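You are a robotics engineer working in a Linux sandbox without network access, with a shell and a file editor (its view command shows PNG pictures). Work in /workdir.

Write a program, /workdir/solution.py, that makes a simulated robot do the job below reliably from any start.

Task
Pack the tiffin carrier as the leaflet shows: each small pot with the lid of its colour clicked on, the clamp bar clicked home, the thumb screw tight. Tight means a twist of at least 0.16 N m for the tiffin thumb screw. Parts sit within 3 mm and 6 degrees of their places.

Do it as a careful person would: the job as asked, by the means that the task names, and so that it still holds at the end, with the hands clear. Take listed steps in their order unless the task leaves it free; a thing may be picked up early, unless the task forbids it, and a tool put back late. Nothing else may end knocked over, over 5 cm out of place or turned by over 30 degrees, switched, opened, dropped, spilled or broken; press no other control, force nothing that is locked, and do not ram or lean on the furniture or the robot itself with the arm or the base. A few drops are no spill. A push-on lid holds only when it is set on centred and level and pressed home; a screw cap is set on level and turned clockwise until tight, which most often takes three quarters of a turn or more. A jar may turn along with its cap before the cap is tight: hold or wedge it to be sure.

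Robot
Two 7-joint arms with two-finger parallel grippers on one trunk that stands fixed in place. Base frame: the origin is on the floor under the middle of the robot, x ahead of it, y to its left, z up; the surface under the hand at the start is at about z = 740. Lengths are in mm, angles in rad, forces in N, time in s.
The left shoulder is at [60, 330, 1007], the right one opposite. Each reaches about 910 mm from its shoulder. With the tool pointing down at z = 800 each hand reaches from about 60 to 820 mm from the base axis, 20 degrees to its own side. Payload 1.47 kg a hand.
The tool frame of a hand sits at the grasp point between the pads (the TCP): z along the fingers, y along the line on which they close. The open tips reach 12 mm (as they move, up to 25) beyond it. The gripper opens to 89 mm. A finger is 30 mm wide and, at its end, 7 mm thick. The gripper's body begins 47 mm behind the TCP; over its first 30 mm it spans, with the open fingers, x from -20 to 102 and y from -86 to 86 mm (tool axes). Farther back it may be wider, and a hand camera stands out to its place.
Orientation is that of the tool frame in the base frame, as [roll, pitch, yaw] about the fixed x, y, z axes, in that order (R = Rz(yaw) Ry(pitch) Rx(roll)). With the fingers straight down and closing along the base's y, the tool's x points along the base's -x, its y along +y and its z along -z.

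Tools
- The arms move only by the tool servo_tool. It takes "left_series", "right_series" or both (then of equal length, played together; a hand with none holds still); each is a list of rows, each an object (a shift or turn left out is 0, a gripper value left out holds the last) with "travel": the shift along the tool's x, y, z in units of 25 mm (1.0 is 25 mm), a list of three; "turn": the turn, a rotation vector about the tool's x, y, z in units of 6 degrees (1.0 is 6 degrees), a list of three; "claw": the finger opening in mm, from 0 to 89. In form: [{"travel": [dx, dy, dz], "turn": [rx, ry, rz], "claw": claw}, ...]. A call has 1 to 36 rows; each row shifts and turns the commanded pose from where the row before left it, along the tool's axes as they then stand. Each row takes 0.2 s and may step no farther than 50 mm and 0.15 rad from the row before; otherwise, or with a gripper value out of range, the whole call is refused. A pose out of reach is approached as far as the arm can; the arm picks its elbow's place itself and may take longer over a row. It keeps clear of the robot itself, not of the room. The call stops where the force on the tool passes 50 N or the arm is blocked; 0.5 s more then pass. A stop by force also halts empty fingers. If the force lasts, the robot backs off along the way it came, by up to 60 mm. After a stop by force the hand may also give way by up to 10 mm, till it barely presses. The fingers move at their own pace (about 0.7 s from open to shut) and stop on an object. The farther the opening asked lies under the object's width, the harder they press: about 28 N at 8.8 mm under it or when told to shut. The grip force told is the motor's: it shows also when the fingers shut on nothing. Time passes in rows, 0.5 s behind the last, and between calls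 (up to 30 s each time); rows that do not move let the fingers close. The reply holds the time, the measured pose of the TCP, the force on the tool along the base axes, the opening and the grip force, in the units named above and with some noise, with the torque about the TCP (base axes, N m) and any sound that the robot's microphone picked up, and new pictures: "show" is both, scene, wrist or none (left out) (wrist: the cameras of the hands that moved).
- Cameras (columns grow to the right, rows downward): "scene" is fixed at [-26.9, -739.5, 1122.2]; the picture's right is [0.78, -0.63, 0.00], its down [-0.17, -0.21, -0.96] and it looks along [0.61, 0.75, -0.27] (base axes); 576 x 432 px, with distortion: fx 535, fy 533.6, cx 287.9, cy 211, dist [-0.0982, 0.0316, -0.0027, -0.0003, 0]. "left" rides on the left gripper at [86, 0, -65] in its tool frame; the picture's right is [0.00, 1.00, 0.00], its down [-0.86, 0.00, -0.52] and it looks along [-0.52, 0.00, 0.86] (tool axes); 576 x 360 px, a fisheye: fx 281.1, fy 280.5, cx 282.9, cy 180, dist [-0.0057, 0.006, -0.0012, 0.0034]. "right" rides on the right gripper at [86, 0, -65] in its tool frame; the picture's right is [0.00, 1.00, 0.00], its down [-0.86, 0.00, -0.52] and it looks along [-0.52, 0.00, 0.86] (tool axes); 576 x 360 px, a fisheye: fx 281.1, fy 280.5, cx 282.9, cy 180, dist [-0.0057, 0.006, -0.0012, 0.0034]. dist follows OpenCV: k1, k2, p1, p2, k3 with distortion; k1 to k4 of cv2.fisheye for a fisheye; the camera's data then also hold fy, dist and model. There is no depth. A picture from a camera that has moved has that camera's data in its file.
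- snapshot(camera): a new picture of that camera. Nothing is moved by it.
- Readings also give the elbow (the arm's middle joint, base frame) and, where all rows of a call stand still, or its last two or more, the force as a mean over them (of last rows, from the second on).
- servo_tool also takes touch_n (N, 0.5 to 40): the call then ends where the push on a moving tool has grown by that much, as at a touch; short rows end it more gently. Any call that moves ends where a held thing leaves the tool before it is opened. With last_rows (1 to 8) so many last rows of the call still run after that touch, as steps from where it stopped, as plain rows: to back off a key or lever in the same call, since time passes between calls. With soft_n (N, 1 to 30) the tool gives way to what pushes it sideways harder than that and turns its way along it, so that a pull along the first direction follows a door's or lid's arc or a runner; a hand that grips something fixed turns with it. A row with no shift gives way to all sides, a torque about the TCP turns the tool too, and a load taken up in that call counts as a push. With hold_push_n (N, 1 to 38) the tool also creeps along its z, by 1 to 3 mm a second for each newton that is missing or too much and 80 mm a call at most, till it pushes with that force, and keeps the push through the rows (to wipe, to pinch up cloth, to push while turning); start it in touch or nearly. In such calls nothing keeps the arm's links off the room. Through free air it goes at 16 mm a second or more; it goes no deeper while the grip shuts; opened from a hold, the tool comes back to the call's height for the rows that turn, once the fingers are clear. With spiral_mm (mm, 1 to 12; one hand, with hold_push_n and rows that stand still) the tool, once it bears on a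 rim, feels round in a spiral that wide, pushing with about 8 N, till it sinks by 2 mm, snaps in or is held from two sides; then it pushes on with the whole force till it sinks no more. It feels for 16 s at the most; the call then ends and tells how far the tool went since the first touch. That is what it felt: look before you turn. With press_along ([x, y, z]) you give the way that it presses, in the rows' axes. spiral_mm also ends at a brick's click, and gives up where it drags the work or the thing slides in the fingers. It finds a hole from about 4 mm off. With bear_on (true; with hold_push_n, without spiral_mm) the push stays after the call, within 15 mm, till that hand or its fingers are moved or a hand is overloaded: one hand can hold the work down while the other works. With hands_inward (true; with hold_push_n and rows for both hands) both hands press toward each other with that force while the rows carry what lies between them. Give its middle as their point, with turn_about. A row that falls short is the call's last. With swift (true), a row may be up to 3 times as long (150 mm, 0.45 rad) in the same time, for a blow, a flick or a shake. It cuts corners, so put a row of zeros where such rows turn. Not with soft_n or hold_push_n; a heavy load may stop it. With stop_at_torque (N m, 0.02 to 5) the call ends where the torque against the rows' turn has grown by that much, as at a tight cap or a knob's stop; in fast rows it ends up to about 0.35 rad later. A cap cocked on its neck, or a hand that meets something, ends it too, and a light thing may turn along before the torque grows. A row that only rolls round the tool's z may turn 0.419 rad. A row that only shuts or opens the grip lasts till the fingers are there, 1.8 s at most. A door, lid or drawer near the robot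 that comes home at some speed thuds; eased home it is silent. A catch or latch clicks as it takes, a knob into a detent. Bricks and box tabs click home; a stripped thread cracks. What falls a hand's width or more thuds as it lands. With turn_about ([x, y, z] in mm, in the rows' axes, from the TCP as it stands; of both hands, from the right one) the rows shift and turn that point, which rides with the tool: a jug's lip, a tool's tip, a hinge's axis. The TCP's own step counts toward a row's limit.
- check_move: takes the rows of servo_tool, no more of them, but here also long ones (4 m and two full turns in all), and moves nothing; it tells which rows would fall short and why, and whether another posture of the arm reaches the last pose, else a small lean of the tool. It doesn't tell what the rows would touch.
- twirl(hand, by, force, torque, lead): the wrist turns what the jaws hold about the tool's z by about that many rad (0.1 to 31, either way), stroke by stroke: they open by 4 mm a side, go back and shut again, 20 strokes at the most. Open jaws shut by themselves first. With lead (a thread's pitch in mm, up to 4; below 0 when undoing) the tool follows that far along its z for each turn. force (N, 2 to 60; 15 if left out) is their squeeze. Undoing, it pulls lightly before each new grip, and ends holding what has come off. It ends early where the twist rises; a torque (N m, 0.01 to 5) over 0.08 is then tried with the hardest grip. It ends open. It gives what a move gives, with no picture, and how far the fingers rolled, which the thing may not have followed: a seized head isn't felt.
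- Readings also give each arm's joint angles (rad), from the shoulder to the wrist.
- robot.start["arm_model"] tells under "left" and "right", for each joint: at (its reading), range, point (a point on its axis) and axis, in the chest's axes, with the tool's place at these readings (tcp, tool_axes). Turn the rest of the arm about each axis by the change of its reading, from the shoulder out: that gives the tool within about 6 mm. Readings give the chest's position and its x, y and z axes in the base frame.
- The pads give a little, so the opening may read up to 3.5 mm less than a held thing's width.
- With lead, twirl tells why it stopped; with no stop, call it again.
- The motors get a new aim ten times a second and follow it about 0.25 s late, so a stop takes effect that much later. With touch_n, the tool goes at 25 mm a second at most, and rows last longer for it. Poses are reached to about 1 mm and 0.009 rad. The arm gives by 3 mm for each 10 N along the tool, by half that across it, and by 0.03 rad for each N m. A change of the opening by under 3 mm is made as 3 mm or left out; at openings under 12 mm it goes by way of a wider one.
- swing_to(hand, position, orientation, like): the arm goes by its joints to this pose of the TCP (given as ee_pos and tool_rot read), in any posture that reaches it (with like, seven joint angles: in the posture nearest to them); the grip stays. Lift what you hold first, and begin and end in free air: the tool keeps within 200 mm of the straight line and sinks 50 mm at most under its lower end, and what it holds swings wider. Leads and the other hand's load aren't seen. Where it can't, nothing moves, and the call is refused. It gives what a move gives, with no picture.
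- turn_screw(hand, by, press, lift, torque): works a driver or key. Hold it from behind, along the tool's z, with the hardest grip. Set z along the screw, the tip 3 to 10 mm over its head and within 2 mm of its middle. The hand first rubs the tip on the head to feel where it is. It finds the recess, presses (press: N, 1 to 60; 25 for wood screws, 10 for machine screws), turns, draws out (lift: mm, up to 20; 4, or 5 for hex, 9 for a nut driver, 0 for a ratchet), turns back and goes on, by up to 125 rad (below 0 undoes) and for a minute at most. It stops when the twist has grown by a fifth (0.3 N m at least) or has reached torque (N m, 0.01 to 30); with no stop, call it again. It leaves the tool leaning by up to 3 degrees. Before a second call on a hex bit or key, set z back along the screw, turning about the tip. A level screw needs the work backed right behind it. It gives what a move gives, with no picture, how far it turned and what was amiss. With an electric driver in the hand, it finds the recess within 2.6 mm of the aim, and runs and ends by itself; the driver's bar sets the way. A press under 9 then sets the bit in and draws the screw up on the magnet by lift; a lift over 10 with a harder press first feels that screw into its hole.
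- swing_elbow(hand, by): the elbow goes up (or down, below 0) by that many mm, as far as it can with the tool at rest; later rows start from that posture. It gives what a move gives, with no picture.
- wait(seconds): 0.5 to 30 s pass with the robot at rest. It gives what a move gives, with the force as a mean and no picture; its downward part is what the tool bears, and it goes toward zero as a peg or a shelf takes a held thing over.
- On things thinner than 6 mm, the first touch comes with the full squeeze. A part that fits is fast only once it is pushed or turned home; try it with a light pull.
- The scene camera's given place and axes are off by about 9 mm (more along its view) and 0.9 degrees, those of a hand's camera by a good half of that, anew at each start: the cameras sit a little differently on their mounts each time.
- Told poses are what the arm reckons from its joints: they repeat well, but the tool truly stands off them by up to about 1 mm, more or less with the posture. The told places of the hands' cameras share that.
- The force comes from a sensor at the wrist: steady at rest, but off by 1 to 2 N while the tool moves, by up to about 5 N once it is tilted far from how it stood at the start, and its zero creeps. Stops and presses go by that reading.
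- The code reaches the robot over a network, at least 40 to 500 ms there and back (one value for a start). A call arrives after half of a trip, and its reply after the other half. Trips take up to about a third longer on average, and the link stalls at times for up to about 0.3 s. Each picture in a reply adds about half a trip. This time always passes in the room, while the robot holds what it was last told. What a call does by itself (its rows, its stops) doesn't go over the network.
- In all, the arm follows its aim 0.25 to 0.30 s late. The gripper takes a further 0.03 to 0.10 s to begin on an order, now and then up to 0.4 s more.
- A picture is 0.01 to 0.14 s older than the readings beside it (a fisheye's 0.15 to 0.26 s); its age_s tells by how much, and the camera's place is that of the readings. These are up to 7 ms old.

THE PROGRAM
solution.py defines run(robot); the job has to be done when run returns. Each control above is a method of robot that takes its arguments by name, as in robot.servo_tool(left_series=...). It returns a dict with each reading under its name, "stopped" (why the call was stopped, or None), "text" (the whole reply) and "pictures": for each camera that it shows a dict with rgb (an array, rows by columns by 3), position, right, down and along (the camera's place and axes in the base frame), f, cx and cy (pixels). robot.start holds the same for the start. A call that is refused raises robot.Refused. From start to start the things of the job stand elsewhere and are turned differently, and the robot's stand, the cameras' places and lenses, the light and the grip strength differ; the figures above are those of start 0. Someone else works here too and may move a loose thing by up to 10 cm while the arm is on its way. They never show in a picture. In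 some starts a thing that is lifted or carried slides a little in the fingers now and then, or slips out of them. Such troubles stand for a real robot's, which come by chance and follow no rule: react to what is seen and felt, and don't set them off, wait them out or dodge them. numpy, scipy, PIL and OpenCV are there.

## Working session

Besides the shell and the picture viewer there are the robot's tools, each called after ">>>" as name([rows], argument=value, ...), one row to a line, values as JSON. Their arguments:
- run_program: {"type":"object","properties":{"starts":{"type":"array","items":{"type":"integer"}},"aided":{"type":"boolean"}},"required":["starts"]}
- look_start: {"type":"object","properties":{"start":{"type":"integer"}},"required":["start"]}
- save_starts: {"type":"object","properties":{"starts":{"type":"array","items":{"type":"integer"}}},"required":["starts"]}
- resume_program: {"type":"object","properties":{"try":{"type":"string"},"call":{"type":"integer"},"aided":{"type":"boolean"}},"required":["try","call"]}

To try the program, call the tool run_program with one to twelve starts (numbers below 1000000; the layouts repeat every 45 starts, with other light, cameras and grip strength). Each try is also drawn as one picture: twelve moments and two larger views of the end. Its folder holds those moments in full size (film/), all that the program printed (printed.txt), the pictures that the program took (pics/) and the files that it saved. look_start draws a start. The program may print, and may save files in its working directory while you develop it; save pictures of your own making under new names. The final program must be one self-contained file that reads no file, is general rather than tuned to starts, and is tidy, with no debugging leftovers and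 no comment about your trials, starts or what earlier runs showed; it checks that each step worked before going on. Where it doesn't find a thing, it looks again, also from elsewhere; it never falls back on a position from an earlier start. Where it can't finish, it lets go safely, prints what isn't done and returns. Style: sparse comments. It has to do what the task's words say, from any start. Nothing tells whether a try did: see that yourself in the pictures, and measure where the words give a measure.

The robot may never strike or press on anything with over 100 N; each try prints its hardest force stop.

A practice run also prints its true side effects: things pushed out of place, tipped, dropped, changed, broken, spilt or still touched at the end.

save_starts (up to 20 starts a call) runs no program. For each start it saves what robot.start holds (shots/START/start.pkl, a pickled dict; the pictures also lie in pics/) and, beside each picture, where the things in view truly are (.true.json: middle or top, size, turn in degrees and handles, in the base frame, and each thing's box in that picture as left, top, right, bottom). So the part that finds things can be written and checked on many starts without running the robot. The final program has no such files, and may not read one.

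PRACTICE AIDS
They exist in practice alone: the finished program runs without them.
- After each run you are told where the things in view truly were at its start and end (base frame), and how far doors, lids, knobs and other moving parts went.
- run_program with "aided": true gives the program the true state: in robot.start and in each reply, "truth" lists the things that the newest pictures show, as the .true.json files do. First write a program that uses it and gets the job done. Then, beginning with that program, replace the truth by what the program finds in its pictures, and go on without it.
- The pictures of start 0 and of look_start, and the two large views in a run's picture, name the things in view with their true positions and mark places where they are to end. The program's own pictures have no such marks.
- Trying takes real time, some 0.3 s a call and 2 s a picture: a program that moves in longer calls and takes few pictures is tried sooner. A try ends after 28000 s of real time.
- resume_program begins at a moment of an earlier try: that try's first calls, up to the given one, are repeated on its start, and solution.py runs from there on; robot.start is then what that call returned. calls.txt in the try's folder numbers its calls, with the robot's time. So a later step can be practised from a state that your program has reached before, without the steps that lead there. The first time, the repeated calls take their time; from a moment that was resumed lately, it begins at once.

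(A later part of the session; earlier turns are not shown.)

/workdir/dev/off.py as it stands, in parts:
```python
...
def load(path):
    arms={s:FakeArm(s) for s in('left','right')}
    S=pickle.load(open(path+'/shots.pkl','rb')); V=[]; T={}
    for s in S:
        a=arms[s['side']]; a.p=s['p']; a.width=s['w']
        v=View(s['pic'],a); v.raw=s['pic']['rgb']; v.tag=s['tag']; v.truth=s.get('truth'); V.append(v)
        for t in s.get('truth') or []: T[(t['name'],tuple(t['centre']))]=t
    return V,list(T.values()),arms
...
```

```bash
cd /workdir && cat src/g_things.py src/h_scene.py
```

```text
# ---------------------------------------------------------------- things

YAWS = rad(np.arange(0, 360, 10))
Grasp = namedtuple('Grasp', 'p R opening direct cost')


class Thing:
    """A loose part. Its origin is the middle of its underside; depth is how far the finger tips go below its top."""
    free, loose, gripped, slid = 'xy', 'xyzab', 'xy', 'xyzb'
    offset, rest, round = 0.0, 0.0, True

    def __init__(self, name, colour=None):
        self.name, self.colour = name, colour
        self.p, self.R = None, np.eye(3)

    def take(self, fit):
        self.p, self.R = fit.p, fit.R

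    def blocks(self):
        """Upright cylinders (x, y, top, radius) that hold it."""
        return [(*self.p[:2], self.p[2] + self.height + self.radius * norm(self.R[:2, 2]), self.radius)]

    def hull(self):
        return np.vstack([arc(self.radius + 2, z, 'step', spacing=self.radius / 4)[0] for z in (-1, self.height + 1)])

    def rests(self):
        """The ways it can be set down."""
        return [spin(yaw) for yaw in YAWS[::3]]

    def cue(self, views, points):
        return colour_map(views, points, self.colour, self.radius - 2, (2, self.height - 2))

    def share(self, views, colour, points):
        return average(views, [view.painted(colour) for view in views], points.reshape(1, -1, 3))[0]

    def likeness(self, views, fit):
        inside = fit.p + arc(0.75 * self.radius, self.height / 2, 'step')[0] @ fit.R.T
        return min(1.0, 3 * self.share(views, self.colour, inside))

    def fit(self, views, p, R=None, free=None, reaches=(8, 4, 2.5, 2)):
        return Fit(views, self.shape, p, R, free or self.free, reaches)

    def guesses(self, views, p, inside):
        """Fits for each way it may rest there: on the board, on the table, or tipped over the board's edge."""
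        fits = [self.fit(views, at(p, BOARD))] if inside > -12 else []
        if inside < 20 - self.radius:
            fits.append(self.fit(views, at(p, TABLE)))
        if -self.radius - 10 < inside < 15:
            fits.append(self.fit(views, at(p, BOARD - 4), free=self.loose).doubted())
        return fits

    def grasp(self, point, R, offset, depth, direct=True, cost=0.0, opening=None):
        opening = opening or self.width + 12
        return Grasp(point - R @ [offset, 0, tip_depth(self.width) - depth], R, opening, direct, cost)

    def grasps(self):
        top, tilt = self.p + self.R[:, 2] * self.height, align(UP, self.R[:, 2])
        for yaw in YAWS:
            yield self.grasp(top, tilt @ down(yaw), self.offset, self.depth)
            for lean in rad([-30, -15, 15, 30]):
                yield self.grasp(top, tilt @ down(yaw) @ turn([0, lean, 0]), -7 * np.sign(lean), self.depth - 2, False, 8 * abs(lean))


class Pot(Thing):
    radius, height, shape = 17.0, 24.0, staticmethod(pot_shape)
    width, squeeze, opening, depth = 34.0, 29.0, 39.0, 9.5


class Cap(Thing):
    radius, height, shape = 20.0, 11.6, staticmethod(cap_shape)
    width, squeeze, opening, depth = 39.5, 33.0, 44.0, 9.0


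class Laddoo(Thing):
    radius, height, shape, loose, slid = 17.0, 32.0, staticmethod(laddoo_shape), 'xyz', 'xyz'
    width, squeeze, opening, depth = 32.3, 30.3, 36.0, 19.5

    def cue(self, views, points):
        return colour_map(views, points, self.colour, 14, (15,))


class Lid(Thing):
    radius, height, shape, slid = 59.0, 26.0, staticmethod(lid_shape), 'xzb'
    width, squeeze, opening, depth = 24.0, 0.0, 35.0, 13.5

    def blocks(self):
        return [(*self.p[:2], self.p[2] + 12 + 59 * norm(self.R[:2, 2]), 59), (*self.p[:2], self.p[2] + 26, 12)]

    def cue(self, views, points):
        return edge_maps(views, points, [arc(58.6, 7.2, 'step')])[0]

    def likeness(self, views, fit):
        rings = np.array([fit.p + arc(r, z, 'step', spacing=r / 3)[0][:16] @ fit.R.T for r, z in ((6, 25), (45, 9))])
        knob, plate = average(views, [view.colour[..., 0] for view in views], rings)
        return float(np.clip(2.5 * (1 - knob / (plate + 1)), 0, 1))


class Frame(Thing):
    radius, height, free, shape = 60.0, FRAME_HEIGHT, 'xyc', staticmethod(frame_shape())

    def cue(self, views, points):
        return edge_maps(views, points, [arc(58, BASE_HEIGHT, 'step')])[0]


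class Tin(Thing):
    radius, height, free, shape, gripped, slid = 59.0, TIN_HEIGHT, 'xyc', staticmethod(tin_shape), 'c', 'xzbc'
    width, squeeze, opening, depth, round = 5.7, 0.0, 16.0, 16.0, False

    def blocks(self):
        return super().blocks() + [(*(self.p + self.R @ [end * 63, 0, 41]), 14) for end in (-1, 1)]

    def hull(self):
        return np.vstack([super().hull(), [(x, y, z) for x in (-73, 73) for y in (-13, 13) for z in (25, 40)]])

    def cue(self, views, points):
        return np.maximum(*(weight * edge_maps(views, points + UP * z, tin_rim(None))[0] for weight, z in ((1, 0), (0.8, 6))))

    def fit(self, views, p, R=None, free=None, reaches=(8, 4, 2.5, 2)):
        if R is not None:
            return super().fit(views, p, R, free, reaches)
        rim = Fit(views, tin_rim, p, None, free or 'xy', reaches)
        turns = np.array([(rim.R @ spin(yaw)).T for yaw in rad(np.arange(0, 180, 0.75))])
        lugs = np.array([(end * x, y, LUG_TOP) for end in (-1, 1) for x in range(63, 71) for y in (-10.8, 10.8)])
        best = ridges(views, rim.p + lugs @ turns, 4 * turns[:, 1:2]).argmax()
        return super().fit(views, rim.p, turns[best].T, (free or 'xy') + 'c', (2.5, 2))

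    def likeness(self, views, fit):
        inside = fit.p + ground(UP * 36, 24) @ fit.R.T
        red, yellow = (self.share(views, colour, inside) for colour in ('red', 'yellow'))
        if self.colour:
            return float(np.clip(3 * yellow if self.colour == 'yellow' else 3 * red - yellow, 0, 1))
        ways = np.array([fit.R @ heading(rad(angle)) for angle in (45, 135, 225, 315)])
        walls = fit.p + fit.R[:, 2] * 17 + ways[:, None] * np.arange(6, 45)[:, None]
        divided = np.clip(np.median(ridges(views, walls, 3.5 * np.roll(ways, 1, 0)[:, None])) / 0.06 - 0.3, 0, 1)
        return float(np.clip(1 - 3 * max(red, yellow), 0, 1) * (divided if 'divided' in self.name else 1 - divided))

    def grasps(self):
        """By the wall, about midway between the lugs."""
        for side in (-90, 90):
            for off in (0, -15, 15, -45, 45):
                angle = rad(side + off)
                rim = self.p + self.R @ at(TIN_WALL * heading(angle), TIN_HEIGHT)
                for way in (-1, 1):
                    R = self.R @ down(angle + way * np.pi / 2)
                    yield self.grasp(rim, R, 0, self.depth, abs(off) < 20, abs(off) / 5, 20)


class Bar(Thing):
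    radius, height, free, shape, gripped, slid = 69.0, 16.0, 'xyc', staticmethod(bar_shape), 'xyc', 'xyzbc'
    width, squeeze, opening, depth, round = 21.9, 0.0, 34.0, 13.0, False
    yaws = rad(np.arange(0, 180, 7.5))

    def blocks(self):
        return [(*(self.p + self.R @ [x, 0, 16]), 15) for x in np.linspace(-58, 58, 7)]

    def hull(self):
        return np.array([(x, y, z) for x in (-70, 0, 70) for y in (-14, 14) for z in (0, 16)], float)

    def cue(self, views, points):
        return edge_maps(views, points + UP * 6, bar_shape(UP * 300), self.yaws).max(0)

    def likeness(self, views, fit):
        return 1.0

    def guesses(self, views, p, inside):
        maps = edge_maps(views, ground(p + UP * 6, 80), bar_shape(UP * 300), self.yaws)
        R = spin(self.yaws[maps[:, 40, 40].argmax()])
        fits = [self.fit(views, at(p, z), R, reaches=(5, 3, 2)) for z in (BOARD + 10, BOARD, TABLE)]
        best = max(fits, key=lambda fit: fit.score)
        return fits + [self.fit(views, best.p, best.R, 'xyzabc', (4, 2.5, 2)).doubted()]

    def grasps(self):
        for yaw in (0, np.pi):
            for lean in rad([0, -20, 20]):
                R = self.R @ down(yaw) @ turn([0, lean, 0])
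                yield self.grasp(self.p + self.R[:, 2] * 16, R, 0, self.depth - 15 * abs(lean), not lean, 8 * abs(lean))


class Screw(Thing):
    """Its origin is the middle of its head, and its z points away from the shank."""
    radius, height, free, shape = 16.0, 15.0, 'xyc', staticmethod(screw_shape)
    squeeze, rest = 0.0, 14.8
    upended = property(lambda self: self.R[2, 2] < -0.9)
    width = property(lambda self: 8.0 if self.upended else 29.7)

    def blocks(self):
        return [(*(self.p - self.R[:, 2] * s + UP * r), r) for s, r in ((0, 16), (18, 6), (27, 6))]

    def hull(self):
        return np.vstack([arc(r, z, 'step')[0] for r, z in ((17, 8), (17, -8), (6, -32))])

    def rests(self):
        return [R @ turn([0, pitch, 0]) for R in super().rests() for pitch in (-np.pi / 2, np.pi / 2)]

    def cue(self, views, points):
        return colour_map(views, points, self.colour, 11, (8, 18))

    def likeness(self, views, fit):
        return min(1.0, 1.5 * self.share(views, self.colour, fit.p - fit.R[:, 2] * np.arange(0, 29, 2)[:, None]))

    def guesses(self, views, p, inside):
        """Lying level, leaning on its tip, on its head or in its holder."""
        layers, fits = [view.painted(self.colour) for view in views], []
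        for floor in [z for z, may in ((BOARD, inside > -12), (TABLE, inside < 10)) if may]:
            for height, slope in ((14.8, 0), (16.4, 0.445)):
                head = at(p, floor + height)
                ways = np.array([unit(heading(angle) + UP * slope) for angle in rad(np.arange(0, 360, 6))])
                shank = average(views, layers, head - ways[:, None] * np.arange(12, 30, 1.5)[:, None])
                fits += [self.fit(views, head, align(UP, ways[best])) for best in peaks(shank, ways, 0.7, 2, 0.05)]
            fits.append(self.fit(views, at(p, floor + 7), DOWN, 'xy'))
        fits.append(self.fit(views, at(p, BOARD + 29), None, 'xy').doubted())
        if inside > 30:
            return fits
        best = max(fits, key=lambda fit: fit.score * self.likeness(views, fit))
        loose = self.fit(views, best.p, best.R, 'xyzabc', (6, 3, 2)).doubted()
        return fits + [loose] if norm(loose.p - best.p) < 8 else fits

    def grasps(self):
        """By the head with the camera on the head's side, so that a level hand sets it upright."""
        axis = self.R[:, 2]
        if abs(axis[2]) > 0.9:
            for yaw in YAWS:
                if self.upended:
                    yield self.grasp(self.p - 24 * axis, down(yaw) @ turn([0, rad(-35), 0]), -2, 4, False)
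                else:
                    yield self.grasp(self.p, down(yaw), 0, 5)
            return
        for way in (-1, 1):
            for lean in rad([0, -25, -12, 15, 30, 45]):
                R = down(bearing(way * axis)) @ turn([0, lean, 0])
                direct = way < 0 and np.arccos(axis[2]) - lean < rad(97)
                yield self.grasp(self.p, R, 7 * way, 6, direct, 8 * abs(lean))


# ---------------------------------------------------------------- the scene

MOUNT_SPREAD = np.array([0.01, 0.01, 0.01, 5, 5, 5, 0.01])


def facing(views, p, radius, least=0.3):
    """The views that best show what lies around a place."""
    ring = p + arc(radius, 10, 'step', spacing=radius / 3)[0][None]
    weights = np.array([view.read(view.clear, ring)[1].mean() for view in views])
    return [views[k] for k in np.argsort(-weights)[:8] if weights[k] > least]


def sighting(view, thing, p, R):
    """A fit in one view alone that bears with a camera not yet calibrated."""
    points = ground(at(p, BOARD), thing.radius + 34)
    cue = thing.cue([view], points) * (norm(points - at(p, BOARD), axis=-1) < 30)
    return thing.fit([view], points[np.unravel_index(cue.argmax(), cue.shape)], R, 'xy', (6, 3, 2))


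def calibrate(arm, views, things, rough):
    """Adjusts the camera's mount till all its views agree on where the things are."""
    views = [view for view in views if view.arm is arm]
    for first in (rough, False, False):
        seen = []
        for thing in things:
            fits = [sighting(view, thing, thing.p, thing.R) if first else thing.fit([view], thing.p, thing.R, 'xy', (4, 2))
                    for view in facing(views, thing.p, thing.radius)]
            marks = [mark for fit in fits for mark in fit.marks
                     if fit.score > 0.45 and fit.count > 30 and (first or norm(fit.p - thing.p) < 6)]
            if len(marks) > 1:
                seen.append((thing, marks))
        if not seen:
            return

        def misfit(x):
            arm.mount = x[:7] * MOUNT_SPREAD
            return np.concatenate([residuals(marks, spin(d[2] / 100) @ thing.R * (1 + d[3] / 100 * (1 - UP)), thing.p + at(d, 0))
                                   for (thing, marks), d in zip(seen, x[7:].reshape(-1, 4))])

        x = np.r_[arm.mount / MOUNT_SPREAD, np.zeros(4 * len(seen))]
        for scale in (4, 1.5) if first else (0.7,):
            x = adjust(misfit, x, scale, np.r_[np.ones(7), np.tile([1e-3, 1e-3, 0.1, 1], len(seen))])
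        arm.mount = x[:7] * MOUNT_SPREAD
        for (thing, _), d in zip(seen, x[7:].reshape(-1, 4)):
            thing.p, thing.R = thing.p + at(d, 0), spin(d[2] / 100) @ thing.R


@lru_cache
def hand_points(opening):
    """Points on the hand's outline in the tool frame."""
    half, tip = opening / 2, tip_depth(opening)
    link = np.interp(opening, [0, 26, 45, 89], [56, 63, 72, 87])
    boxes = [(-15, 15, half, half + 7, tip - 40, tip), (-4, 4, half, half + 12, tip - 40, tip - 8),
             (-10, 10, half, half + 32, tip - 52, tip - 38), (-8, 8, 0, link, -68, -42), (-25, 25, 0, 52, -80, -47),
             (-36, 36, 0, 52, -140, -80), (-56, -35, 0, 17, -120, -80), (30, 110, 0, 17, -100, -62), (-38, 38, 0, 38, -190, -140)]
    points = []
    for k, box in enumerate(boxes):
        axes = [np.linspace(a, b, int((b - a) / (8 if k < 2 else 18)) + 2) for a, b in np.reshape(box, (3, 2))]
        points.append(np.stack(np.meshgrid(*axes), -1).reshape(-1, 3))
    return np.vstack(points + [part * [1, -1, 1] for part in points])


class Scene:
    def __init__(self):
        self.frame, self.board = Frame('frame'), None
        self.tins = [Tin('rice tin'), Tin('dal tin', 'yellow'), Tin('egg curry tin', 'red'), Tin('divided tin')]
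        self.pots = [Pot('pickle pot', 'red'), Pot('chutney pot', 'green')]
        self.caps = [Cap('pickle pot lid', 'red'), Cap('chutney pot lid', 'green')]
        self.laddoos = [Laddoo('first laddoo', 'orange'), Laddoo('second laddoo', 'orange')]
        self.lid, self.bar, self.screw = Lid('lid'), Bar('clamp bar'), Screw('thumb screw', 'yellow')
        self.loose = self.tins + self.pots + self.caps + self.laddoos + [self.lid, self.bar, self.screw]
        self.packed = []

    @property
    def top(self):
        """The uppermost round part of the carrier."""
        return ([self.frame] + [thing for thing in self.packed if isinstance(thing, (Tin, Lid))])[-1]

    @property
    def level(self):
        return self.top.p[2] + (TIN_HEIGHT if isinstance(self.top, Tin) else 7)

    def pack(self, thing):
        if thing in self.loose:
            self.loose.remove(thing)
            self.packed.append(thing)

    def find_frame(self, views):
        points, best = ground([500, 70, BOARD], (320, 500)), (0.5, None)
        for peak in peaks(self.frame.cue(views, points), points, 80, 12, 0.12):
            for yaw in rad([-90, -102, -78]):
                fits = [sighting(view, self.frame, points[peak], spin(yaw)) for view in facing(views, points[peak], 58)]
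                score = sum(fit.score * fit.count for fit in fits) / (sum(fit.count for fit in fits) + 60)
                if score > best[0]:
                    best = score, max(fits, key=lambda fit: fit.score * fit.count)
        if best[1]:
            self.frame.take(best[1])
        return best[1] is not None

    def measure_board(self, views):
        self.board = Fit(views, board_shape, self.frame.p + self.frame.R @ BOARD_MIDDLE, self.frame.R, 'xyc', (8, 4, 2))
        wood = self.board.p + ground(np.zeros(3), BOARD_HALF - 20)[::6, ::6] @ self.board.R.T
        for arm in {view.arm for view in views}:
            tints, weights = zip(*(view.read(view.tint, wood) for view in views if view.arm is arm))
            arm.wood = np.median(np.array(tints)[np.array(weights) > 0.3], 0)

    def inside(self, p):
        """How far within the board's edge a place lies."""
        return (BOARD_HALF - np.abs((p - self.board.p) @ self.board.R)[..., :2]).min(-1)

    def blocks(self, but=(), fixtures=True):
        frame = self.frame
        blocks = [(*frame.p[:2], self.level + 20 * (self.top is self.lid), 60)]
        for end in (-1, 1):
            blocks += [(*(frame.p + frame.R @ [end * 63, 0, FRAME_HEIGHT]), 9),
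                       (*at(frame.p + frame.R[:, 0] * end * 63, self.level), 15)]
        if fixtures:
            blocks += [(*(self.board.p + self.board.R @ [x, y, z]), radius) for x, y, z, radius in FIXTURES]
        for thing in self.loose:
            if thing.p is not None and thing not in but:
                blocks += thing.blocks()
        return np.array(blocks)

    def clearance(self, points, blocks):
        """How much room these points have. The wall beyond the tins and the leaflet behind the board count too."""
        out = np.hypot(points[:, :1] - blocks[:, 0], points[:, 1:2] - blocks[:, 1]) - blocks[:, 3]
        local = (points - self.board.p) @ self.board.R
        return min(np.maximum(out, points[:, 2:] - blocks[:, 2] + 3).min(),
                   np.maximum(-self.inside(points), points[:, 2] - BOARD + 7).min(), points[:, 2].min() - TABLE + 7,
                   (BOARD_HALF[1] + 42 + 0.55 * local[:, 2] - local[:, 1]).min(), (BOARD_HALF[0] + 155 + local[:, 0]).min())

    def unpacked(self, view):
        """The view with the stack masked out."""
        levels = np.linspace(BOARD, self.level, 6)
        stack = np.vstack([at(self.frame.p, 0) + arc(60, z, 'step', spacing=15)[0] for z in levels])
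        return view.without(stack) if self.packed else view

    def rate(self, thing, views, fits):
        for fit in fits:
            fit.score *= thing.likeness(views, fit)
        return fits

    def candidates(self, thing, views, middle, half, count):
        """Fits of a thing around a place, away from the things already known."""
        points = ground(at(middle, BOARD), np.add(half, thing.radius))
        points[self.inside(points) < 0, 2] = TABLE
        cue, fits = thing.cue(views, points) * (np.abs(points - middle)[..., :2] <= half).all(-1), []
        for x, y, _, radius in self.blocks([thing], False):
            cue[np.hypot(points[..., 0] - x, points[..., 1] - y) < radius + (25 if thing.radius > 50 else 4)] = 0
        for peak in peaks(cue, points, min(1.6 * thing.radius, 80), count, 0.15):
            seen = facing(views, points[peak], thing.radius)
            if seen:
                fits += self.rate(thing, seen, thing.guesses(seen, points[peak], float(self.inside(points[peak]))))
        return fits

    def search(self, things, views, middle, half, least=0.38, count=6):
        """Looks for things afresh; the surest match of each size is settled first. Gives those not found."""
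        missing = list(things)
        for kinds in ((Tin, Lid), (Pot, Cap, Laddoo, Screw), Bar):
            offers = [(fit, thing) for thing in things if isinstance(thing, kinds)
                      for fit in self.candidates(thing, views, middle, half, count)]
            for fit, thing in sorted(offers, key=lambda offer: -offer[0].score):
                taken = any(norm((other.p - fit.p)[:2]) < 0.7 * (other.radius + thing.radius)
                            for other in things if isinstance(other, kinds) and other not in missing)
                if thing in missing and fit.score > least and not taken:
                    thing.take(fit)
                    missing.remove(thing)
        return missing

    def still_there(self, thing, view):
        fit, = self.rate(thing, [view], [thing.fit([view], thing.p, thing.R)])
        return fit.score > 0.38 and norm(fit.p - thing.p) < 6

    def refine(self, thing, views):
        inside = float(self.inside(thing.p))
        fits = [thing.fit(views, thing.p, thing.R)]
        if inside < 15 or isinstance(thing, Screw):
            fits += thing.guesses(views, at(thing.p, BOARD if inside > 0 else TABLE), inside)
        thing.take(max(self.rate(thing, views, fits), key=lambda fit: fit.score))

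    def review(self, view, but):
        """Follows up the things that are no longer where they were."""
        for thing in self.loose:
            if thing is not but and thing.p is not None and facing([view], thing.p, thing.radius, 0.65):
                if not self.still_there(thing, view):
                    p, R = thing.p, thing.R
                    self.search([thing], [view], p, 120, 0.55, 3)
                    if norm(thing.p - p) < 15:
                        thing.p, thing.R = p, R

    def follow_carrier(self, views):
        """Measures the carrier's top ring again; False if it has been moved."""
        top = self.top
        ring = [arc(*{Frame: (58, BASE_HEIGHT, 'step'), Tin: (TIN_RADIUS, TIN_HEIGHT, 'ridge'), Lid: (58.6, 7.2, 'step')}[type(top)])]
        fit = Fit(views, lambda eye: ring, top.p, None, 'xy', (5, 3, 2))
        if fit.count < 45 or fit.score > 0.4 and norm(fit.p - top.p) < 4:
            if fit.count > 80 and top is not self.frame:
                top.p = fit.p
            return True
        points = ground(top.p, 170)
        for peak in peaks(edge_maps(views, points, ring)[0], points, 30, 3, 0.25):
            found = Fit(views, lambda eye: ring, points[peak])
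            if found.score > max(0.55, fit.score + 0.15):
                shift = found.p - top.p
                for thing in [self.frame] + self.packed:
                    thing.p = thing.p + shift
                return norm(shift) < 4
        return True

    def measure_frame(self, views):
        shape = frame_shape(self.level - BOARD if self.packed else 0)
        fit = Fit(views, shape, self.frame.p, self.frame.R, 'xyc', (6, 3, 2))
        if fit.score > 0.45 and fit.count > 40 and norm((fit.p - self.top.p)[:2]) < 4:
            self.frame.take(fit)
```

```bash
cd /workdir && cat dev/mk.py dev/dbg.py dev/lg.sh dev/ev.sh dev/pick.py dev/t1.py dev/u5.py; ls; ls dev; ls tries 2>/dev/null | tail -30
```

```text
import sys,glob,pickle,base64,py_compile
# usage: mk.py final | mk.py [last] [run step]
src=''.join(open(f).read() for f in sorted(glob.glob('/workdir/src/*.py')))
a=sys.argv[1:]
if a!=['final']:
    res=None
    if len(a)>1:
        st=pickle.load(open(glob.glob(f'/workdir/runs/{a[1]}*')[0]+'/states.pkl','rb'))[int(a[2])]
        res=base64.b64encode(pickle.dumps(st)).decode(); print('resume at call',st[1])
    src+=f'\nRESUME={res!r}\nLAST={a[0] if a else 99}\n'+open('/workdir/dev/dbg.py').read()
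open('/workdir/solution.py','w').write(src); py_compile.compile('/workdir/solution.py',doraise=True)


# ======== dev wrapper
import pickle, base64, time, traceback
np.set_printoptions(precision=1, suppress=True, linewidth=220)
SHOTS=[]; TRUTH={}; LOG=open('log.txt','w'); NCALL=[0]
def log(*a): print(*a,file=LOG); LOG.flush()
def both(*a): print(*a); log(*a)
_call=Arm.call
def call(self,control,**args):
    r=_call(self,control,**args); NCALL[0]+=1
    seen=set()
    for t in r.get('truth') or []:
        if t['name'] not in seen: TRUTH[t['name']]=[]
        seen.add(t['name']); TRUTH[t['name']].append(t)
    n=len(args.get(self.side+'_series',[]))
    extra=[l[:110] for l in r['text'].split('\n') if not l.startswith(('left_','right_','chest','clock','stopped','stops so','picture')) and 'joints allow' not in l and l.strip()]
    log(f"  c{NCALL[0]} {self.side[0]} {control[:5]} n{n}",{k:v for k,v in args.items() if 'series' not in k and k!='hand'} or '','p',self.p,'yaw %.0f lean %.0f'%(np.degrees(wrap(yaw_of(self.R))),np.degrees(np.arccos(np.clip(-self.R[2,2],-1,1)))),'F',self.force,'w',self.width,self.reading('grasp_force'),'q7 %.1f'%self.q[6],(r['stopped'] or '')[:90],extra or '')
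    if control=='twirl': log('     TEXT',r['text'].split('right_elbow' if self.side=='right' else 'left_elbow')[-1].replace('\n',' | ')[-200:])
    if args.get('show'):
        pic=dict(r['pictures'][self.side])
        SHOTS.append(dict(tag=f'c{NCALL[0]}',side=self.side,pic=pic,p=self.p,R=self.R,w=self.width,truth=r.get('truth'),mount=self.mount.copy(),wood=self.wood))
        log('  shot',len(SHOTS)-1)
    return r
Arm.call=call
NAME={'lid':'tiffin lid','clamp bar':'tiffin clamp bar','thumb screw':'tiffin thumb screw','frame':'tiffin frame','first laddoo':'laddoo','second laddoo':'laddoo'}
def err(t,p=None,R=None):
    p=t.p if p is None else p; R=t.R if R is None else R
    if p is None: return 'MISSING'
    c=p+R[:,2]*{Screw:-12,Bar:8,Frame:104}.get(type(t),t.height/2)
    tilt=np.degrees(np.arccos(np.clip(R[2,2],-1,1)))
    ts=TRUTH.get(NAME.get(t.name,t.name))
    if not ts: return f'{p} tilt {tilt:.0f}'
    x=min(ts,key=lambda x:norm((x['centre']-c)[:2]))
    dy=wrap(np.degrees(bearing(R[:,0]))-x['yaw'],180) if isinstance(t,(Tin,Bar,Frame)) else 0
    return f"{p} err {c-x['centre']} dyaw {dy:.1f} tilt {tilt:.0f}/{x['tilt']}"
def wrapm(cls,name,after):
    f=getattr(cls,name)
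    def g(self,*a,**k):
        r=f(self,*a,**k); after(self,r,*a,**k); return r
    setattr(cls,name,g)
wrapm(Thing,'take',lambda s,r,fit:log('    take',s.name,err(s),'sc %.2f n %d'%(fit.score,fit.count)))
wrapm(Hold,'measure',lambda s,r,v:log('    hold',s.thing.name,s.p,'ax',np.degrees(s.R[:2,2]),err(s.thing,*s.pose)))
wrapm(Job,'choose_grasp',lambda s,g,arm,t,f:log('     grasp',t.name,g.p,'yaw %.0f lean %.0f'%(np.degrees(wrap(yaw_of(g.R))),np.degrees(np.arcsin(g.R[2,0]))),g.direct,'room %.1f'%s.scene.clearance(g.p+hand_points(g.opening)@g.R.T,s.scene.blocks([t]))))
wrapm(Scene,'still_there',lambda s,r,t,v:r or log('    NOT THERE',t.name,err(t)))
wrapm(Scene,'search',lambda s,r,ts,*a,**k:log('    search',[t.name for t in ts] if len(ts)<3 else 'all','missing',[t.name for t in r]))
wrapm(Scene,'follow_carrier',lambda s,r,v:log('    carrier',r,s.top.name,err(s.top)))
wrapm(Job,'nested',lambda s,r,t,*a:log('    nested',r,LASTFIT[0],err(t)))
wrapm(Job,'in_compartment',lambda s,r,t,sh,a:log('    compartment',r,t.p-s.compartment(a),err(t)))
LASTFIT=[None]
wrapm(Job,'lower',lambda s,r,p,*a:log('    lower',r,'want',p,'got',s.hold.pose[0]))
for nm in ('hunt','set_aside'):
    def mk(nm,f):
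        def g(self,*a): both('  !!',nm,*[getattr(x,'name','') for x in a]); return f(self,*a)
        return g
    setattr(Job,nm,mk(nm,getattr(Job,nm)))
_init=Trouble.__init__
Trouble.__init__=lambda s,*a:(both('  !! TROUBLE',NCALL[0],str(a[0])[:100]),_init(s,*a))[1]
def dump(job):
    b=job.scene.board
    if b is not None: b.marks=[]
    return dict(scene={k:v for k,v in job.scene.__dict__.items()},arms=[(a.mount,a.wood) for a in job.arms],arm=job.arm and job.arm.side)
def plain(job):
    s=job.scene; allt=[s.frame]+s.tins+s.pots+s.caps+s.laddoos+[s.lid,s.bar,s.screw]
    return dict(things={t.name:(t.p,t.R) for t in allt},packed=[t.name for t in s.packed],board=(s.board.p,s.board.R),arms=[(a.mount,a.wood) for a in job.arms],arm=job.arm and job.arm.side)
def restore(job,d):
    s=job.scene; allt={t.name:t for t in [s.frame]+s.loose}
    for n,(p,R) in d['things'].items(): allt[n].p,allt[n].R=p,R
    for n in d['packed']: s.pack(allt[n])
    s.board=Fit([],board_shape,*d['board'])
    for a,(m,w) in zip(job.arms,d['arms']): a.mount,a.wood=m,w
    job.arm={'left':job.left,'right':job.right,None:None}[d['arm']]
STATES={}
_steps=Job.steps
def steps(job):
    out=[]; L=_steps(job); first=0
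    if RESUME:
        first,c,d=pickle.loads(base64.b64decode(RESUME)); restore(job,d); NCALL[0]=c
    for k,(words,f,args) in enumerate(L):
        def g(*a,k=k,f=f,words=words):
            log('STEP',k,words); t=time.time()
            r=f(*a)
            STATES[k+1]=(k+1,NCALL[0],plain(job)); pickle.dump(STATES,open('states.pkl','wb'))
            if k==0:
                for a_ in job.arms: log('    mount',a_.mount*[573,573,573,10,10,10,1000]/10)
                for t_ in [job.scene.frame]+job.scene.loose: log('    found',t_.name,err(t_))
            log('DONE',k,'call',NCALL[0],'%.0fs'%(time.time()-t),err(a[0]) if a else '')
            return r
        if first<=k<LAST: out.append((words,g,args))
    return out
Job.steps=steps
_run=run
def run(robot):
    t=time.time()
    try: _run(robot)
    except Exception: both(traceback.format_exc()[-900:])
    both('steps done',max(STATES,default=0),'calls',NCALL[0],'shots',len(SHOTS),'%.0fs'%(time.time()-t))
    for s in SHOTS: s['pic']={k:v for k,v in s['pic'].items()}
    pickle.dump(SHOTS,open('shots.pkl','wb'))

_fit=Fit.__init__
def fit_init(self,views,shape,p,R=None,free='xy',reaches=(8,4,2.5,2),axes=np.eye(3)):
    _fit(self,views,shape,p,R,free,reaches,axes)
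    if 'zab' in free: LASTFIT[0]=(self.p,np.degrees(self.R[:2,2]),round(self.score,2))
    if axes is not None and not np.allclose(axes,np.eye(3)):
        log('      fit',free,reaches[0],'sc %.2f n %d'%(self.score,self.count),'dp',axes.T@(self.p-p),'dr',np.degrees(axes.T@rotvec(self.R@R.T)))
Fit.__init__=fit_init
#!/bin/bash
# lg.sh RUN [from step] [to step] [c]
f=$(ls -d /workdir/runs/$1*)/log.txt
awk -v a=${2:-1} -v b=${3:-99} '/^STEP/{s=$2} s>=a&&s<=b' $f | { if [ -n "$4" ]; then grep -v '^  shot\|^      fit' | sed 's/stopped in row [0-9]* ([a-z]* hand): //; s/the force on the tool changed by as much as was asked.*/TOUCH/; s/ servo//'; else grep -v '^  shot\|^  c[0-9]\|^     \|^    take'; fi; } | tr -s ' ' | cut -c1-200
#!/bin/bash
# ev.sh RUN FROM TO : events only
dev/lg.sh $1 $2 $3 c | grep -v "grasp\|show\|^ take\|carrier True" | awk '/^ c[0-9]/ {if ($0 !~ /TOUCH|left the|heard|blocked|reach|force/) next} {print}' | sed 's/ dyaw 0.0//; s/{.touch_n.: \([0-9.]*\)}/t\1/; s/ q7 [-0-9.]*//; s/; the commanded.*//' | cut -c1-${4:-140}
# pick.py cols scale run:tag,tag run:tag ...
import sys,pickle,glob; sys.path.insert(0,'dev')
from show import sheet
ims=[];lab=[]
for a in sys.argv[3:]:
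    run,tags=a.split(':'); S={s['tag']:s for s in pickle.load(open(glob.glob(f'runs/{run}*')[0]+'/shots.pkl','rb'))}
    for t in tags.split(','): ims.append(S['c'+t]['pic']['rgb'][::-1,::-1].copy()); lab.append(run[-3:]+' c'+t)
sheet(ims,'dev/a.png',int(sys.argv[1]),float(sys.argv[2]),lab)
import sys; sys.path.insert(0,'dev')
from off import *
import types
def views(run):
    S=pickle.load(open(glob.glob(f'runs/{run}*')[0]+'/shots.pkl','rb')); out=[]
    for s in S:
        arm=types.SimpleNamespace(p=s['p'],width=s['w'],mount=s['mount'],wood=s['wood'],side=s['side'])
        v=View(s['pic'],arm); v.truth={t['name']:t for t in s['truth'] or []}; v.tag=s['tag']; v.raw=s['pic']['rgb']; out.append(v)
    return out
if __name__=='__main__':
  for run,tag,name,z in (('020','c70','rice tin',758.3),('020','c96','dal tin',798.3),('020','c121','egg curry tin',838.3),('025',-1,'dal tin',798.3)):
    V=views(run); v=V[-1] if tag==-1 else [v for v in V if v.tag==tag][0]
    t=v.truth[name]
    f=Fit([v],tin_shape,[447,90,z],spin(rad(-91)),'xyzabc',(6,3,2,2))
    print(name,t['centre'],t['tilt'],'fit',(f.p+f.R[:,2]*22).round(1),np.degrees(f.R[:2,2]).round(1),round(f.score,2),f.count)
import sys,re; sys.path.insert(0,'dev')
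from t1 import *
def holds(runs,names):
    """view, name, prior in-hand position, log line"""
    out=[]
    for run in runs:
        V=views(run); last=None; dp=None; seen=set()
        for l in open(glob.glob(f'runs/{run}*')[0]+'/log.txt'):
            if l.startswith('  shot'): last=int(l.split()[1]); F=[]
            m=re.match(r'      fit (\w+) (\d+) .*dp \[(.*?)\]',l)
            if m: F.append(np.array(m[3].split(),float))
            m=re.match(r'    hold (.*?) \[(.*?)\]',l)
            if m and m[1] in names and m[1] not in seen:
                seen.add(m[1]); out.append((V[last],m[1],np.array(m[2].split(),float),F,run))
    return out
def marked(v,f,k=4,box=440):
    im=cv2.resize(np.clip((v.raw/255.)**0.6*255,0,255).astype(np.uint8),None,fx=k,fy=k,interpolation=cv2.INTER_CUBIC)
    _,pts,found,nrm,w=f.marks[0]; uv=v.project(f.p+pts@f.R.T)
    for u,g,ww in zip(uv,found,w):
        cv2.circle(im,tuple(((u+.5)*k-.5).round().astype(int).tolist()),1,(0,255,255),-1)
        cv2.circle(im,tuple(((g+.5)*k-.5).round().astype(int).tolist()),1,(255,int(255*(1-ww)),int(255*(1-ww))),-1)
    c=((uv.min(0)+uv.max(0))/2*k).astype(int); im=np.pad(im,((box,box),(box,box),(0,0)))
    return im[c[1]+box//2:c[1]+box+box//2,c[0]+box//2:c[0]+box+box//2][::-1,::-1].copy()
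RUNS29=['026_start0','026_start1']+['029_start%d'%s for s in (3,4,6,7,8)]
if __name__=='__main__':
    ims=[]
    for v,name,h,F,run in holds(RUNS29,('chutney pot',))[1:]:
        p=v.p+v.R@[6,0,39.0]
        f=Fit([v],pot_shape,p,align(UP,-v.R[:,2]),'y',(5,3),v.R); ims.append(marked(v,f)); print(run,round(f.score,2))
    sheet(ims[:6],'dev/a.png',3,1.0)
__pycache__
dev
pics
runs
shots
solution.py
src
src_old
start0
a.png
b.png
base.py
c.png
cal_0.pkl
cal_10.pkl
cal_12.pkl
cal_13.pkl
cal_14.pkl
cal_15.pkl
cal_18.pkl
cal_19.pkl
cal_2.pkl
cal_3.pkl
cal_4.pkl
cal_6.pkl
cal_7.pkl
cal_8.pkl
col1.py
d.png
dbg.py
det1.py
det2.py
det3.py
det4.py
det5.py
det6.py
ed.py
ev.sh
geo1.py
geo2.py
geo3.py
geo4.py
geo5.py
kin.py
leaf.py
leaf2.py
lg.sh
mk.py
mk.sh
mount1.pkl
off.py
pick.py
plot.py
reach.py
sheet.py
sheet0.png
sheet1.png
show.py
t1.py
t10.py
t11.py
t12.py
t13.py
t2.py
t3.py
t4.py
t5.py
t6.py
t7.py
t8.py
t9.py
tab.py
tab2.py
tab3.py
u1.py
u2.py
u3.py
u4.py
u5.py
```

```bash
cd /workdir && ls runs | tail -12; ls runs/029_start6*; python3 - <<'E'
import json,glob
for s in range(20):
    f=glob.glob(f'shots/{s}/pics/*scene*.true.json')
    if not f: continue
    T=json.load(open(f[0])); T=T if isinstance(T,list) else T.get('things',T)
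    print(s,[(t['name'][:12],[round(x) for x in t['centre']],t['tilt']) for t in T if t.get('tilt',0)>3 and 'screw' not in t['name'] and 'leaflet' not in t['name'] or t['name']=='laddoo' and t['centre'][2]<760])
E
grep -n "Refused\|farther" runs/029_start4*/log.txt runs/029_start4*/printed.txt | head; grep -n "force" runs/029_start6*/log.txt | grep -v "as was asked" | head -5 | cut -c1-250
```

```text
024_start1
025_start1
026_start0
026_start1
027_start1
028_start0
029_start2
029_start3
029_start4
029_start6
029_start7
029_start8
calls.txt
film
film.png
log.txt
pics
printed.txt
shots.pkl
solution.py
states.pkl
0 []
1 []
2 []
3 [('laddoo', [290, -407, 758], 45)]
4 []
5 []
6 [('rice tin', [621, 162, 774], 13)]
7 []
8 []
9 []
10 [('egg curry ti', [378, 476, 774], 13)]
11 []
12 []
13 [('egg curry ti', [327, 483, 772], 11)]
14 [('egg curry ti', [301, 429, 773], 12)]
15 []
16 []
17 []
18 []
19 [('laddoo', [261, -428, 757], 36)]
runs/029_start4/printed.txt:14:Trouble: row 1 steps farther than a row can; nothing moved
```

```bash
cd /workdir && dev/lg.sh 029_start3 9 9 c | cut -c1-170 | head -60; head -c 600 runs/029_start6*/calls.txt
```

```text
STEP 9 the first laddoo in its place
 grasp first laddoo [237.7 -38.9 789.2] yaw -130 lean 0 True room 20.7
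 c283 r n7 p [ 236.9 -38.3 1009.9] yaw -130 lean 0 F [ 0. -0.5 -0.4] w 44.0 0.1 q7 0.3 
 c284 r n1 {'show': 'wrist'} p [ 237.3 -38.3 1010.1] yaw -130 lean 0 F [ 0.2 -0.5 -0.2] w 44.0 0.1 q7 0.3 
 take first laddoo [238. -38.7 752. ] err [-1. 0.3 0. ] dyaw 0.0 tilt 0/0 sc 1.00 n 70
 grasp first laddoo [238. -38.7 789.2] yaw -130 lean 0 True room 20.7
 c285 r n3 p [237.8 -39. 884.7] yaw -130 lean 0 F [ 0.1 -0.7 0. ] w 44.0 0.0 q7 0.3 
 c286 r n1 {'show': 'wrist'} p [237.7 -39.1 884.8] yaw -130 lean 0 F [ 0. -0.4 -0.1] w 44.0 0.1 q7 0.3 
 take first laddoo [238.2 -38.8 752. ] err [-0.8 0.2 0. ] dyaw 0.0 tilt 0/0 sc 1.00 n 140
 grasp first laddoo [238.2 -38.8 789.2] yaw -130 lean 0 True room 20.7
 c287 r n2 p [237.9 -39.1 826.9] yaw -130 lean 0 F [-0.2 -0.5 0.1] w 44.0 0.1 q7 0.2 
 c288 r n1 {'show': 'wrist'} p [238. -38.9 827.4] yaw -130 lean 0 F [ 0. -0.3 -0.1] w 44.0 0.0 q7 0.2 
 take first laddoo [238.5 -38.9 752. ] err [-0.5 0.1 0. ] dyaw 0.0 tilt 0/0 sc 0.94 n 209
 grasp first laddoo [238.5 -38.9 789.2] yaw -130 lean 0 True room 20.7
 c289 r n2 p [238.1 -38.4 813.5] yaw -130 lean 0 F [-0.1 -0.3 0.1] w 44.0 0.0 q7 0.2 
 c290 r n9 {'touch_n': 5} p [238.4 -38.9 788.6] yaw -130 lean 0 F [-0.1 -0.3 0. ] w 44.0 0.0 q7 0.2 
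 c291 r n1 p [238.4 -39. 788.7] yaw -130 lean 0 F [-0.3 -0.2 0.3] w 32.7 5.4 q7 0.2 
 c292 r n4 p [238.3 -38.4 813.9] yaw -130 lean 0 F [-0.1 -0.5 -0.5] w 32.7 5.2 q7 0.2 
 c293 r n7 p [ 238.7 -38.5 1009.7] yaw -130 lean 0 F [ 0. -0.3 -0.5] w 32.7 5.3 q7 0.3 
 c294 r n8 p [ 448.5 58.2 1008.1] yaw -88 lean 0 F [ 0.1 -0.6 -0.4] w 32.7 5.3 q7 -0.9 
 c295 r n1 {'show': 'wrist'} p [ 448.7 58. 1007.9] yaw -88 lean 0 F [ 0. -0.4 -0.3] w 32.7 5.3 q7 -0.9 
 hold first laddoo [-0.1 -0.1 36.7] ax [-0. 0.] [448.6 57.9 971.2] err [-0.4 -0.1 0.2] dyaw 0.0 tilt 0/0
 carrier True divided tin [447.6 91. 878.3] err [-0.4 -1. 0.8] dyaw 0.3 tilt 0/0
 c296 r n13 {'touch_n': 3.5} p [448.7 57.7 968.9] yaw -88 lean 0 F [ 0. -0.5 -0.1] w 32.7 5.6 q7 -1.0 
 c297 r n23 {'touch_n': 3.0} p [448.9 57.6 923.4] yaw -88 lean 0 F [ 0. -0.4 -0.3] w 32.7 5.3 q7 -1.0 
 c298 r n16 {'touch_n': 2.0} p [449.5 57.8 919.9] yaw -88 lean 0 F [ 0.4 -0.4 0.4] w 32.1 15.9 q7 -1.0 TOUCH
 lower True want [448.9 57.1 883.3] got [449.4 57.7 883.2]
 c299 r n1 p [449. 57.8 919.7] yaw -88 lean 0 F [ 0. -0.4 0. ] w 35.6 0.1 q7 -1.0 
 c300 r n7 p [448.2 57.7 994.8] yaw -88 lean 0 F [ 0.2 -0.7 -0.3] w 35.6 0.1 q7 -0.9 
 c301 r n12 p [406.7 90.7 994.7] yaw -180 lean 0 F [ 0.3 -0.5 -0.4] w 69.7 0.0 q7 0.7 
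 c302 r n1 {'show': 'wrist'} p [406.3 90.9 994.2] yaw -180 lean 0 F [ 0.3 -0.6 -0.4] w 69.7 0.0 q7 0.7 
 carrier True divided tin [447.5 91.4 878.3] err [-0.5 0.4 0.8] dyaw 0.3 tilt 0/0
 take first laddoo [448.6 58.2 883.3] err [-0.4 0.2 0.3] dyaw 0.0 tilt 0/0 sc 0.78 n 69
 compartment True [-0.2 -0.2 0. ] [448.6 58.2 883.3] err [-0.4 0.2 0.3] dyaw 0.0 tilt 0/0
DONE 9 call 302 35s [448.6 58.2 883.3] err [-0.4 0.2 0.3] dyaw 0.0 tilt 0/0
 c303 r n2 p [ 405.2 91. 1010.1] yaw -180 lean 0 F [ 0.1 -0.5 -0.4] w 69.7 0.1 q7 0.7 
1 7.5 s servo_tool
2 8.5 s servo_tool
3 11.9 s servo_tool
4 12.9 s servo_tool
5 16.4 s servo_tool
6 17.4 s servo_tool
7 21.0 s servo_tool
8 28.6 s servo_tool
9 29.7 s servo_tool
10 33.0 s servo_tool
11 34.0 s servo_tool
12 37.4 s servo_tool
13 38.4 s servo_tool
14 42.9 s servo_tool
15 44.6 s servo_tool
16 48.0 s servo_tool
17 49.0 s servo_tool
18 52.4 s servo_tool
19 53.8 s servo_tool
20 54.8 s servo_tool
21 58.1 s servo_tool
22 59.2 s servo_tool
23 62.5 s servo_tool
24 63.6 s servo_tool
25 65.5 s servo_tool
26 68.4 s servo_tool
27 70.2 s servo_tool
28 75.8 s servo_tool
29 76.8 s servo_tool
30
```

```bash
cd /workdir && dev/lg.sh 029_start3 10 10 c | cut -c1-170 | head -48
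```

```text
STEP 10 the second laddoo in its place
 grasp second laddoo [ 289.1 -408.2 777.2] yaw -170 lean 0 True room 7.5
 c304 r n12 p [ 288.8 -408.5 1009.6] yaw -170 lean 0 F [ 0.2 -0.4 -0.2] w 44.8 0.0 q7 0.4 
 c305 r n1 {'show': 'wrist'} p [ 288.8 -408.8 1009.9] yaw -170 lean 0 F [ 0.2 -0.4 -0.3] w 44.8 0.1 q7 0.4 
 take second laddoo [ 289.7 -406.8 740. ] err [-0.3 0.2 -2. ] dyaw 0.0 tilt 0/45 sc 1.00 n 70
 grasp second laddoo [ 289.7 -406.8 777.2] yaw -170 lean 0 True room 8.3
 c306 r n4 p [ 289.1 -406.5 872.8] yaw -170 lean 0 F [ 0.1 -0.5 -0.1] w 44.8 0.1 q7 0.4 
 c307 r n1 {'show': 'wrist'} p [ 289. -406.4 873.2] yaw -170 lean 0 F [ 0.3 -0.6 -0.1] w 44.8 0.0 q7 0.4 
 take second laddoo [ 289.3 -406.9 740. ] err [-0.7 0.1 -2. ] dyaw 0.0 tilt 0/45 sc 0.84 n 140
 grasp second laddoo [ 289.3 -406.9 777.2] yaw -170 lean 0 True room 8.4
 c308 r n2 p [ 289.5 -407.4 815.6] yaw -170 lean 0 F [ 0.1 -0.6 0. ] w 44.8 0.1 q7 0.4 
 c309 r n1 {'show': 'wrist'} p [ 289.3 -407.1 815.5] yaw -170 lean 0 F [ 0.2 -0.7 0.1] w 44.8 0.1 q7 0.4 
 take second laddoo [ 289.2 -407.2 740. ] err [-0.8 -0.2 -2. ] dyaw 0.0 tilt 0/45 sc 0.75 n 209
 grasp second laddoo [ 289.2 -407.2 777.2] yaw -170 lean 0 True room 8.3
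 c310 r n2 p [ 289.3 -407.3 800.9] yaw -170 lean 0 F [ 0.2 -0.6 0. ] w 44.8 0.0 q7 0.4 
 c311 r n8 {'touch_n': 5} p [ 288.7 -407.5 776.8] yaw -170 lean 0 F [ 0. -0.5 0.2] w 44.8 0.1 q7 0.4 
 c312 r n1 p [ 288.7 -407.5 777. ] yaw -170 lean 0 F [ 0.1 -0.6 0.2] w 32.1 5.2 q7 0.4 
 c313 r n4 p [ 288.3 -407.6 802.4] yaw -170 lean 0 F [ 0. -0.7 -0.6] w 32.1 4.9 q7 0.4 
 c314 r n7 p [ 289. -407.1 1010.2] yaw -170 lean 0 F [ 0.4 -0.9 -0.3] w 32.1 5.3 q7 0.4 
 c315 r n19 p [ 446.4 125.9 1008.4] yaw -88 lean 0 F [ 0.3 -1.1 -0.3] w 32.1 4.8 q7 -0.8 
 c316 r n1 {'show': 'wrist'} p [ 445.1 125.7 1007.7] yaw -88 lean 0 F [ 0. -0.6 -0.2] w 32.1 4.6 q7 -0.8 
 hold second laddoo [-0.2 -0.5 37. ] ax [-0. 0.1] [444.6 125.5 970.7] err [-0.4 -1.5 -1.3] dyaw 0.0 tilt 0/45
 carrier True divided tin [447.5 91.1 878.3] err [-0.5 0.1 0.8] dyaw 0.3 tilt 0/0
 c317 r n13 {'touch_n': 3.5} p [445.7 125.9 968.4] yaw -88 lean 0 F [ 0.1 -0.6 -0.3] w 32.1 5.3 q7 -0.8 
 c318 r n23 {'touch_n': 3.0} p [445.7 125.6 924.7] yaw -88 lean 0 F [ 0.2 -0.8 -0.3] w 32.1 5.9 q7 -0.9 
 c319 r n16 {'touch_n': 2.0} p [445.9 125.7 919.9] yaw -88 lean 0 F [ 0.1 -0.6 0.6] w 32.1 5.4 q7 -0.9 TOUCH
 lower True want [446.1 125.5 883.3] got [445.4 125.5 882.9]
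 c320 r n1 p [445.9 125.7 919.9] yaw -88 lean 0 F [ 0.2 -0.5 0. ] w 35.6 0.1 q7 -0.9 
 c321 r n7 p [445.8 125.5 994.7] yaw -88 lean 0 F [ 0.2 -0.5 -0.1] w 35.6 0.1 q7 -0.8 
 c322 r n12 p [406.9 90.4 995.4] yaw -180 lean 0 F [ 0.3 -0.7 0.2] w 69.7 0.1 q7 0.8 
 c323 r n1 {'show': 'wrist'} p [406.9 90.4 995.3] yaw -180 lean 0 F [ 0.3 -0.6 -0.1] w 69.7 0.1 q7 0.8 
 carrier True divided tin [447. 91.9 878.3] err [-0. -0.1 0.8] dyaw 0.3 tilt 0/0
 !! TROUBLE 323 the second laddoo is not seen in its place
 c324 r n2 p [ 407.1 90. 1009.4] yaw -180 lean 0 F [ 0.1 -0.6 -0.2] w 69.7 0.1 q7 0.8 
STEP 10 the second laddoo in its place
 grasp second laddoo [445.4 127.9 924.6] yaw -90 lean 30 False room -18.6
 c325 r n12 p [ 445.7 128.2 1009.5] yaw -90 lean 0 F [ 0. -0.6 -0.1] w 44.3 0.1 q7 -0.8 
 c326 r n1 {'show': 'wrist'} p [ 445.2 128.4 1009.6] yaw -90 lean 0 F [-0.1 -0.6 -0.2] w 44.3 0.0 q7 -0.8 
 grasp second laddoo [445.4 127.9 924.6] yaw -90 lean 30 False room -18.6
 c327 r n4 p [ 445.7 127.4 1019.2] yaw -90 lean 30 F [ 0.3 -0.9 0.3] w 44.3 0.1 q7 -1.1 
 c328 r n1 {'show': 'wrist'} p [ 445.4 127.6 1019.2] yaw -90 lean 30 F [ 0.1 -0.9 0.2] w 44.3 0.0 q7 -1.1 
 grasp second laddoo [445.4 127.9 924.6] yaw -90 lean 30 False room -18.6
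 c329 r n2 p [444.7 127.9 962.5] yaw -90 lean 30 F [ 0. -0.5 0.4] w 44.3 0.2 q7 -1.2 
 c330 r n1 {'show': 'wrist'} p [444.8 127.7 962.4] yaw -90 lean 30 F [ 0. -0.6 0.2] w 44.3 0.0 q7 -1.2 
 grasp second laddoo [445.4 127.9 924.6] yaw -90 lean 30 False room -18.6
 c331 r n2 p [444.4 128.5 948.4] yaw -90 lean 30 F [-0.2 -0.5 0.4] w 44.3 0.1 q7 -1.3 
 c332 r n8 {'touch_n': 5} p [446.2 127.9 943. ] yaw -90 lean 30 F [ 0.7 -1.7 0.8] w 44.3 0.1 q7 -1.3 TOUCH
 grasp second laddoo [445.4 127.9 924.6] yaw 90 lean -30 False room -18.6
```

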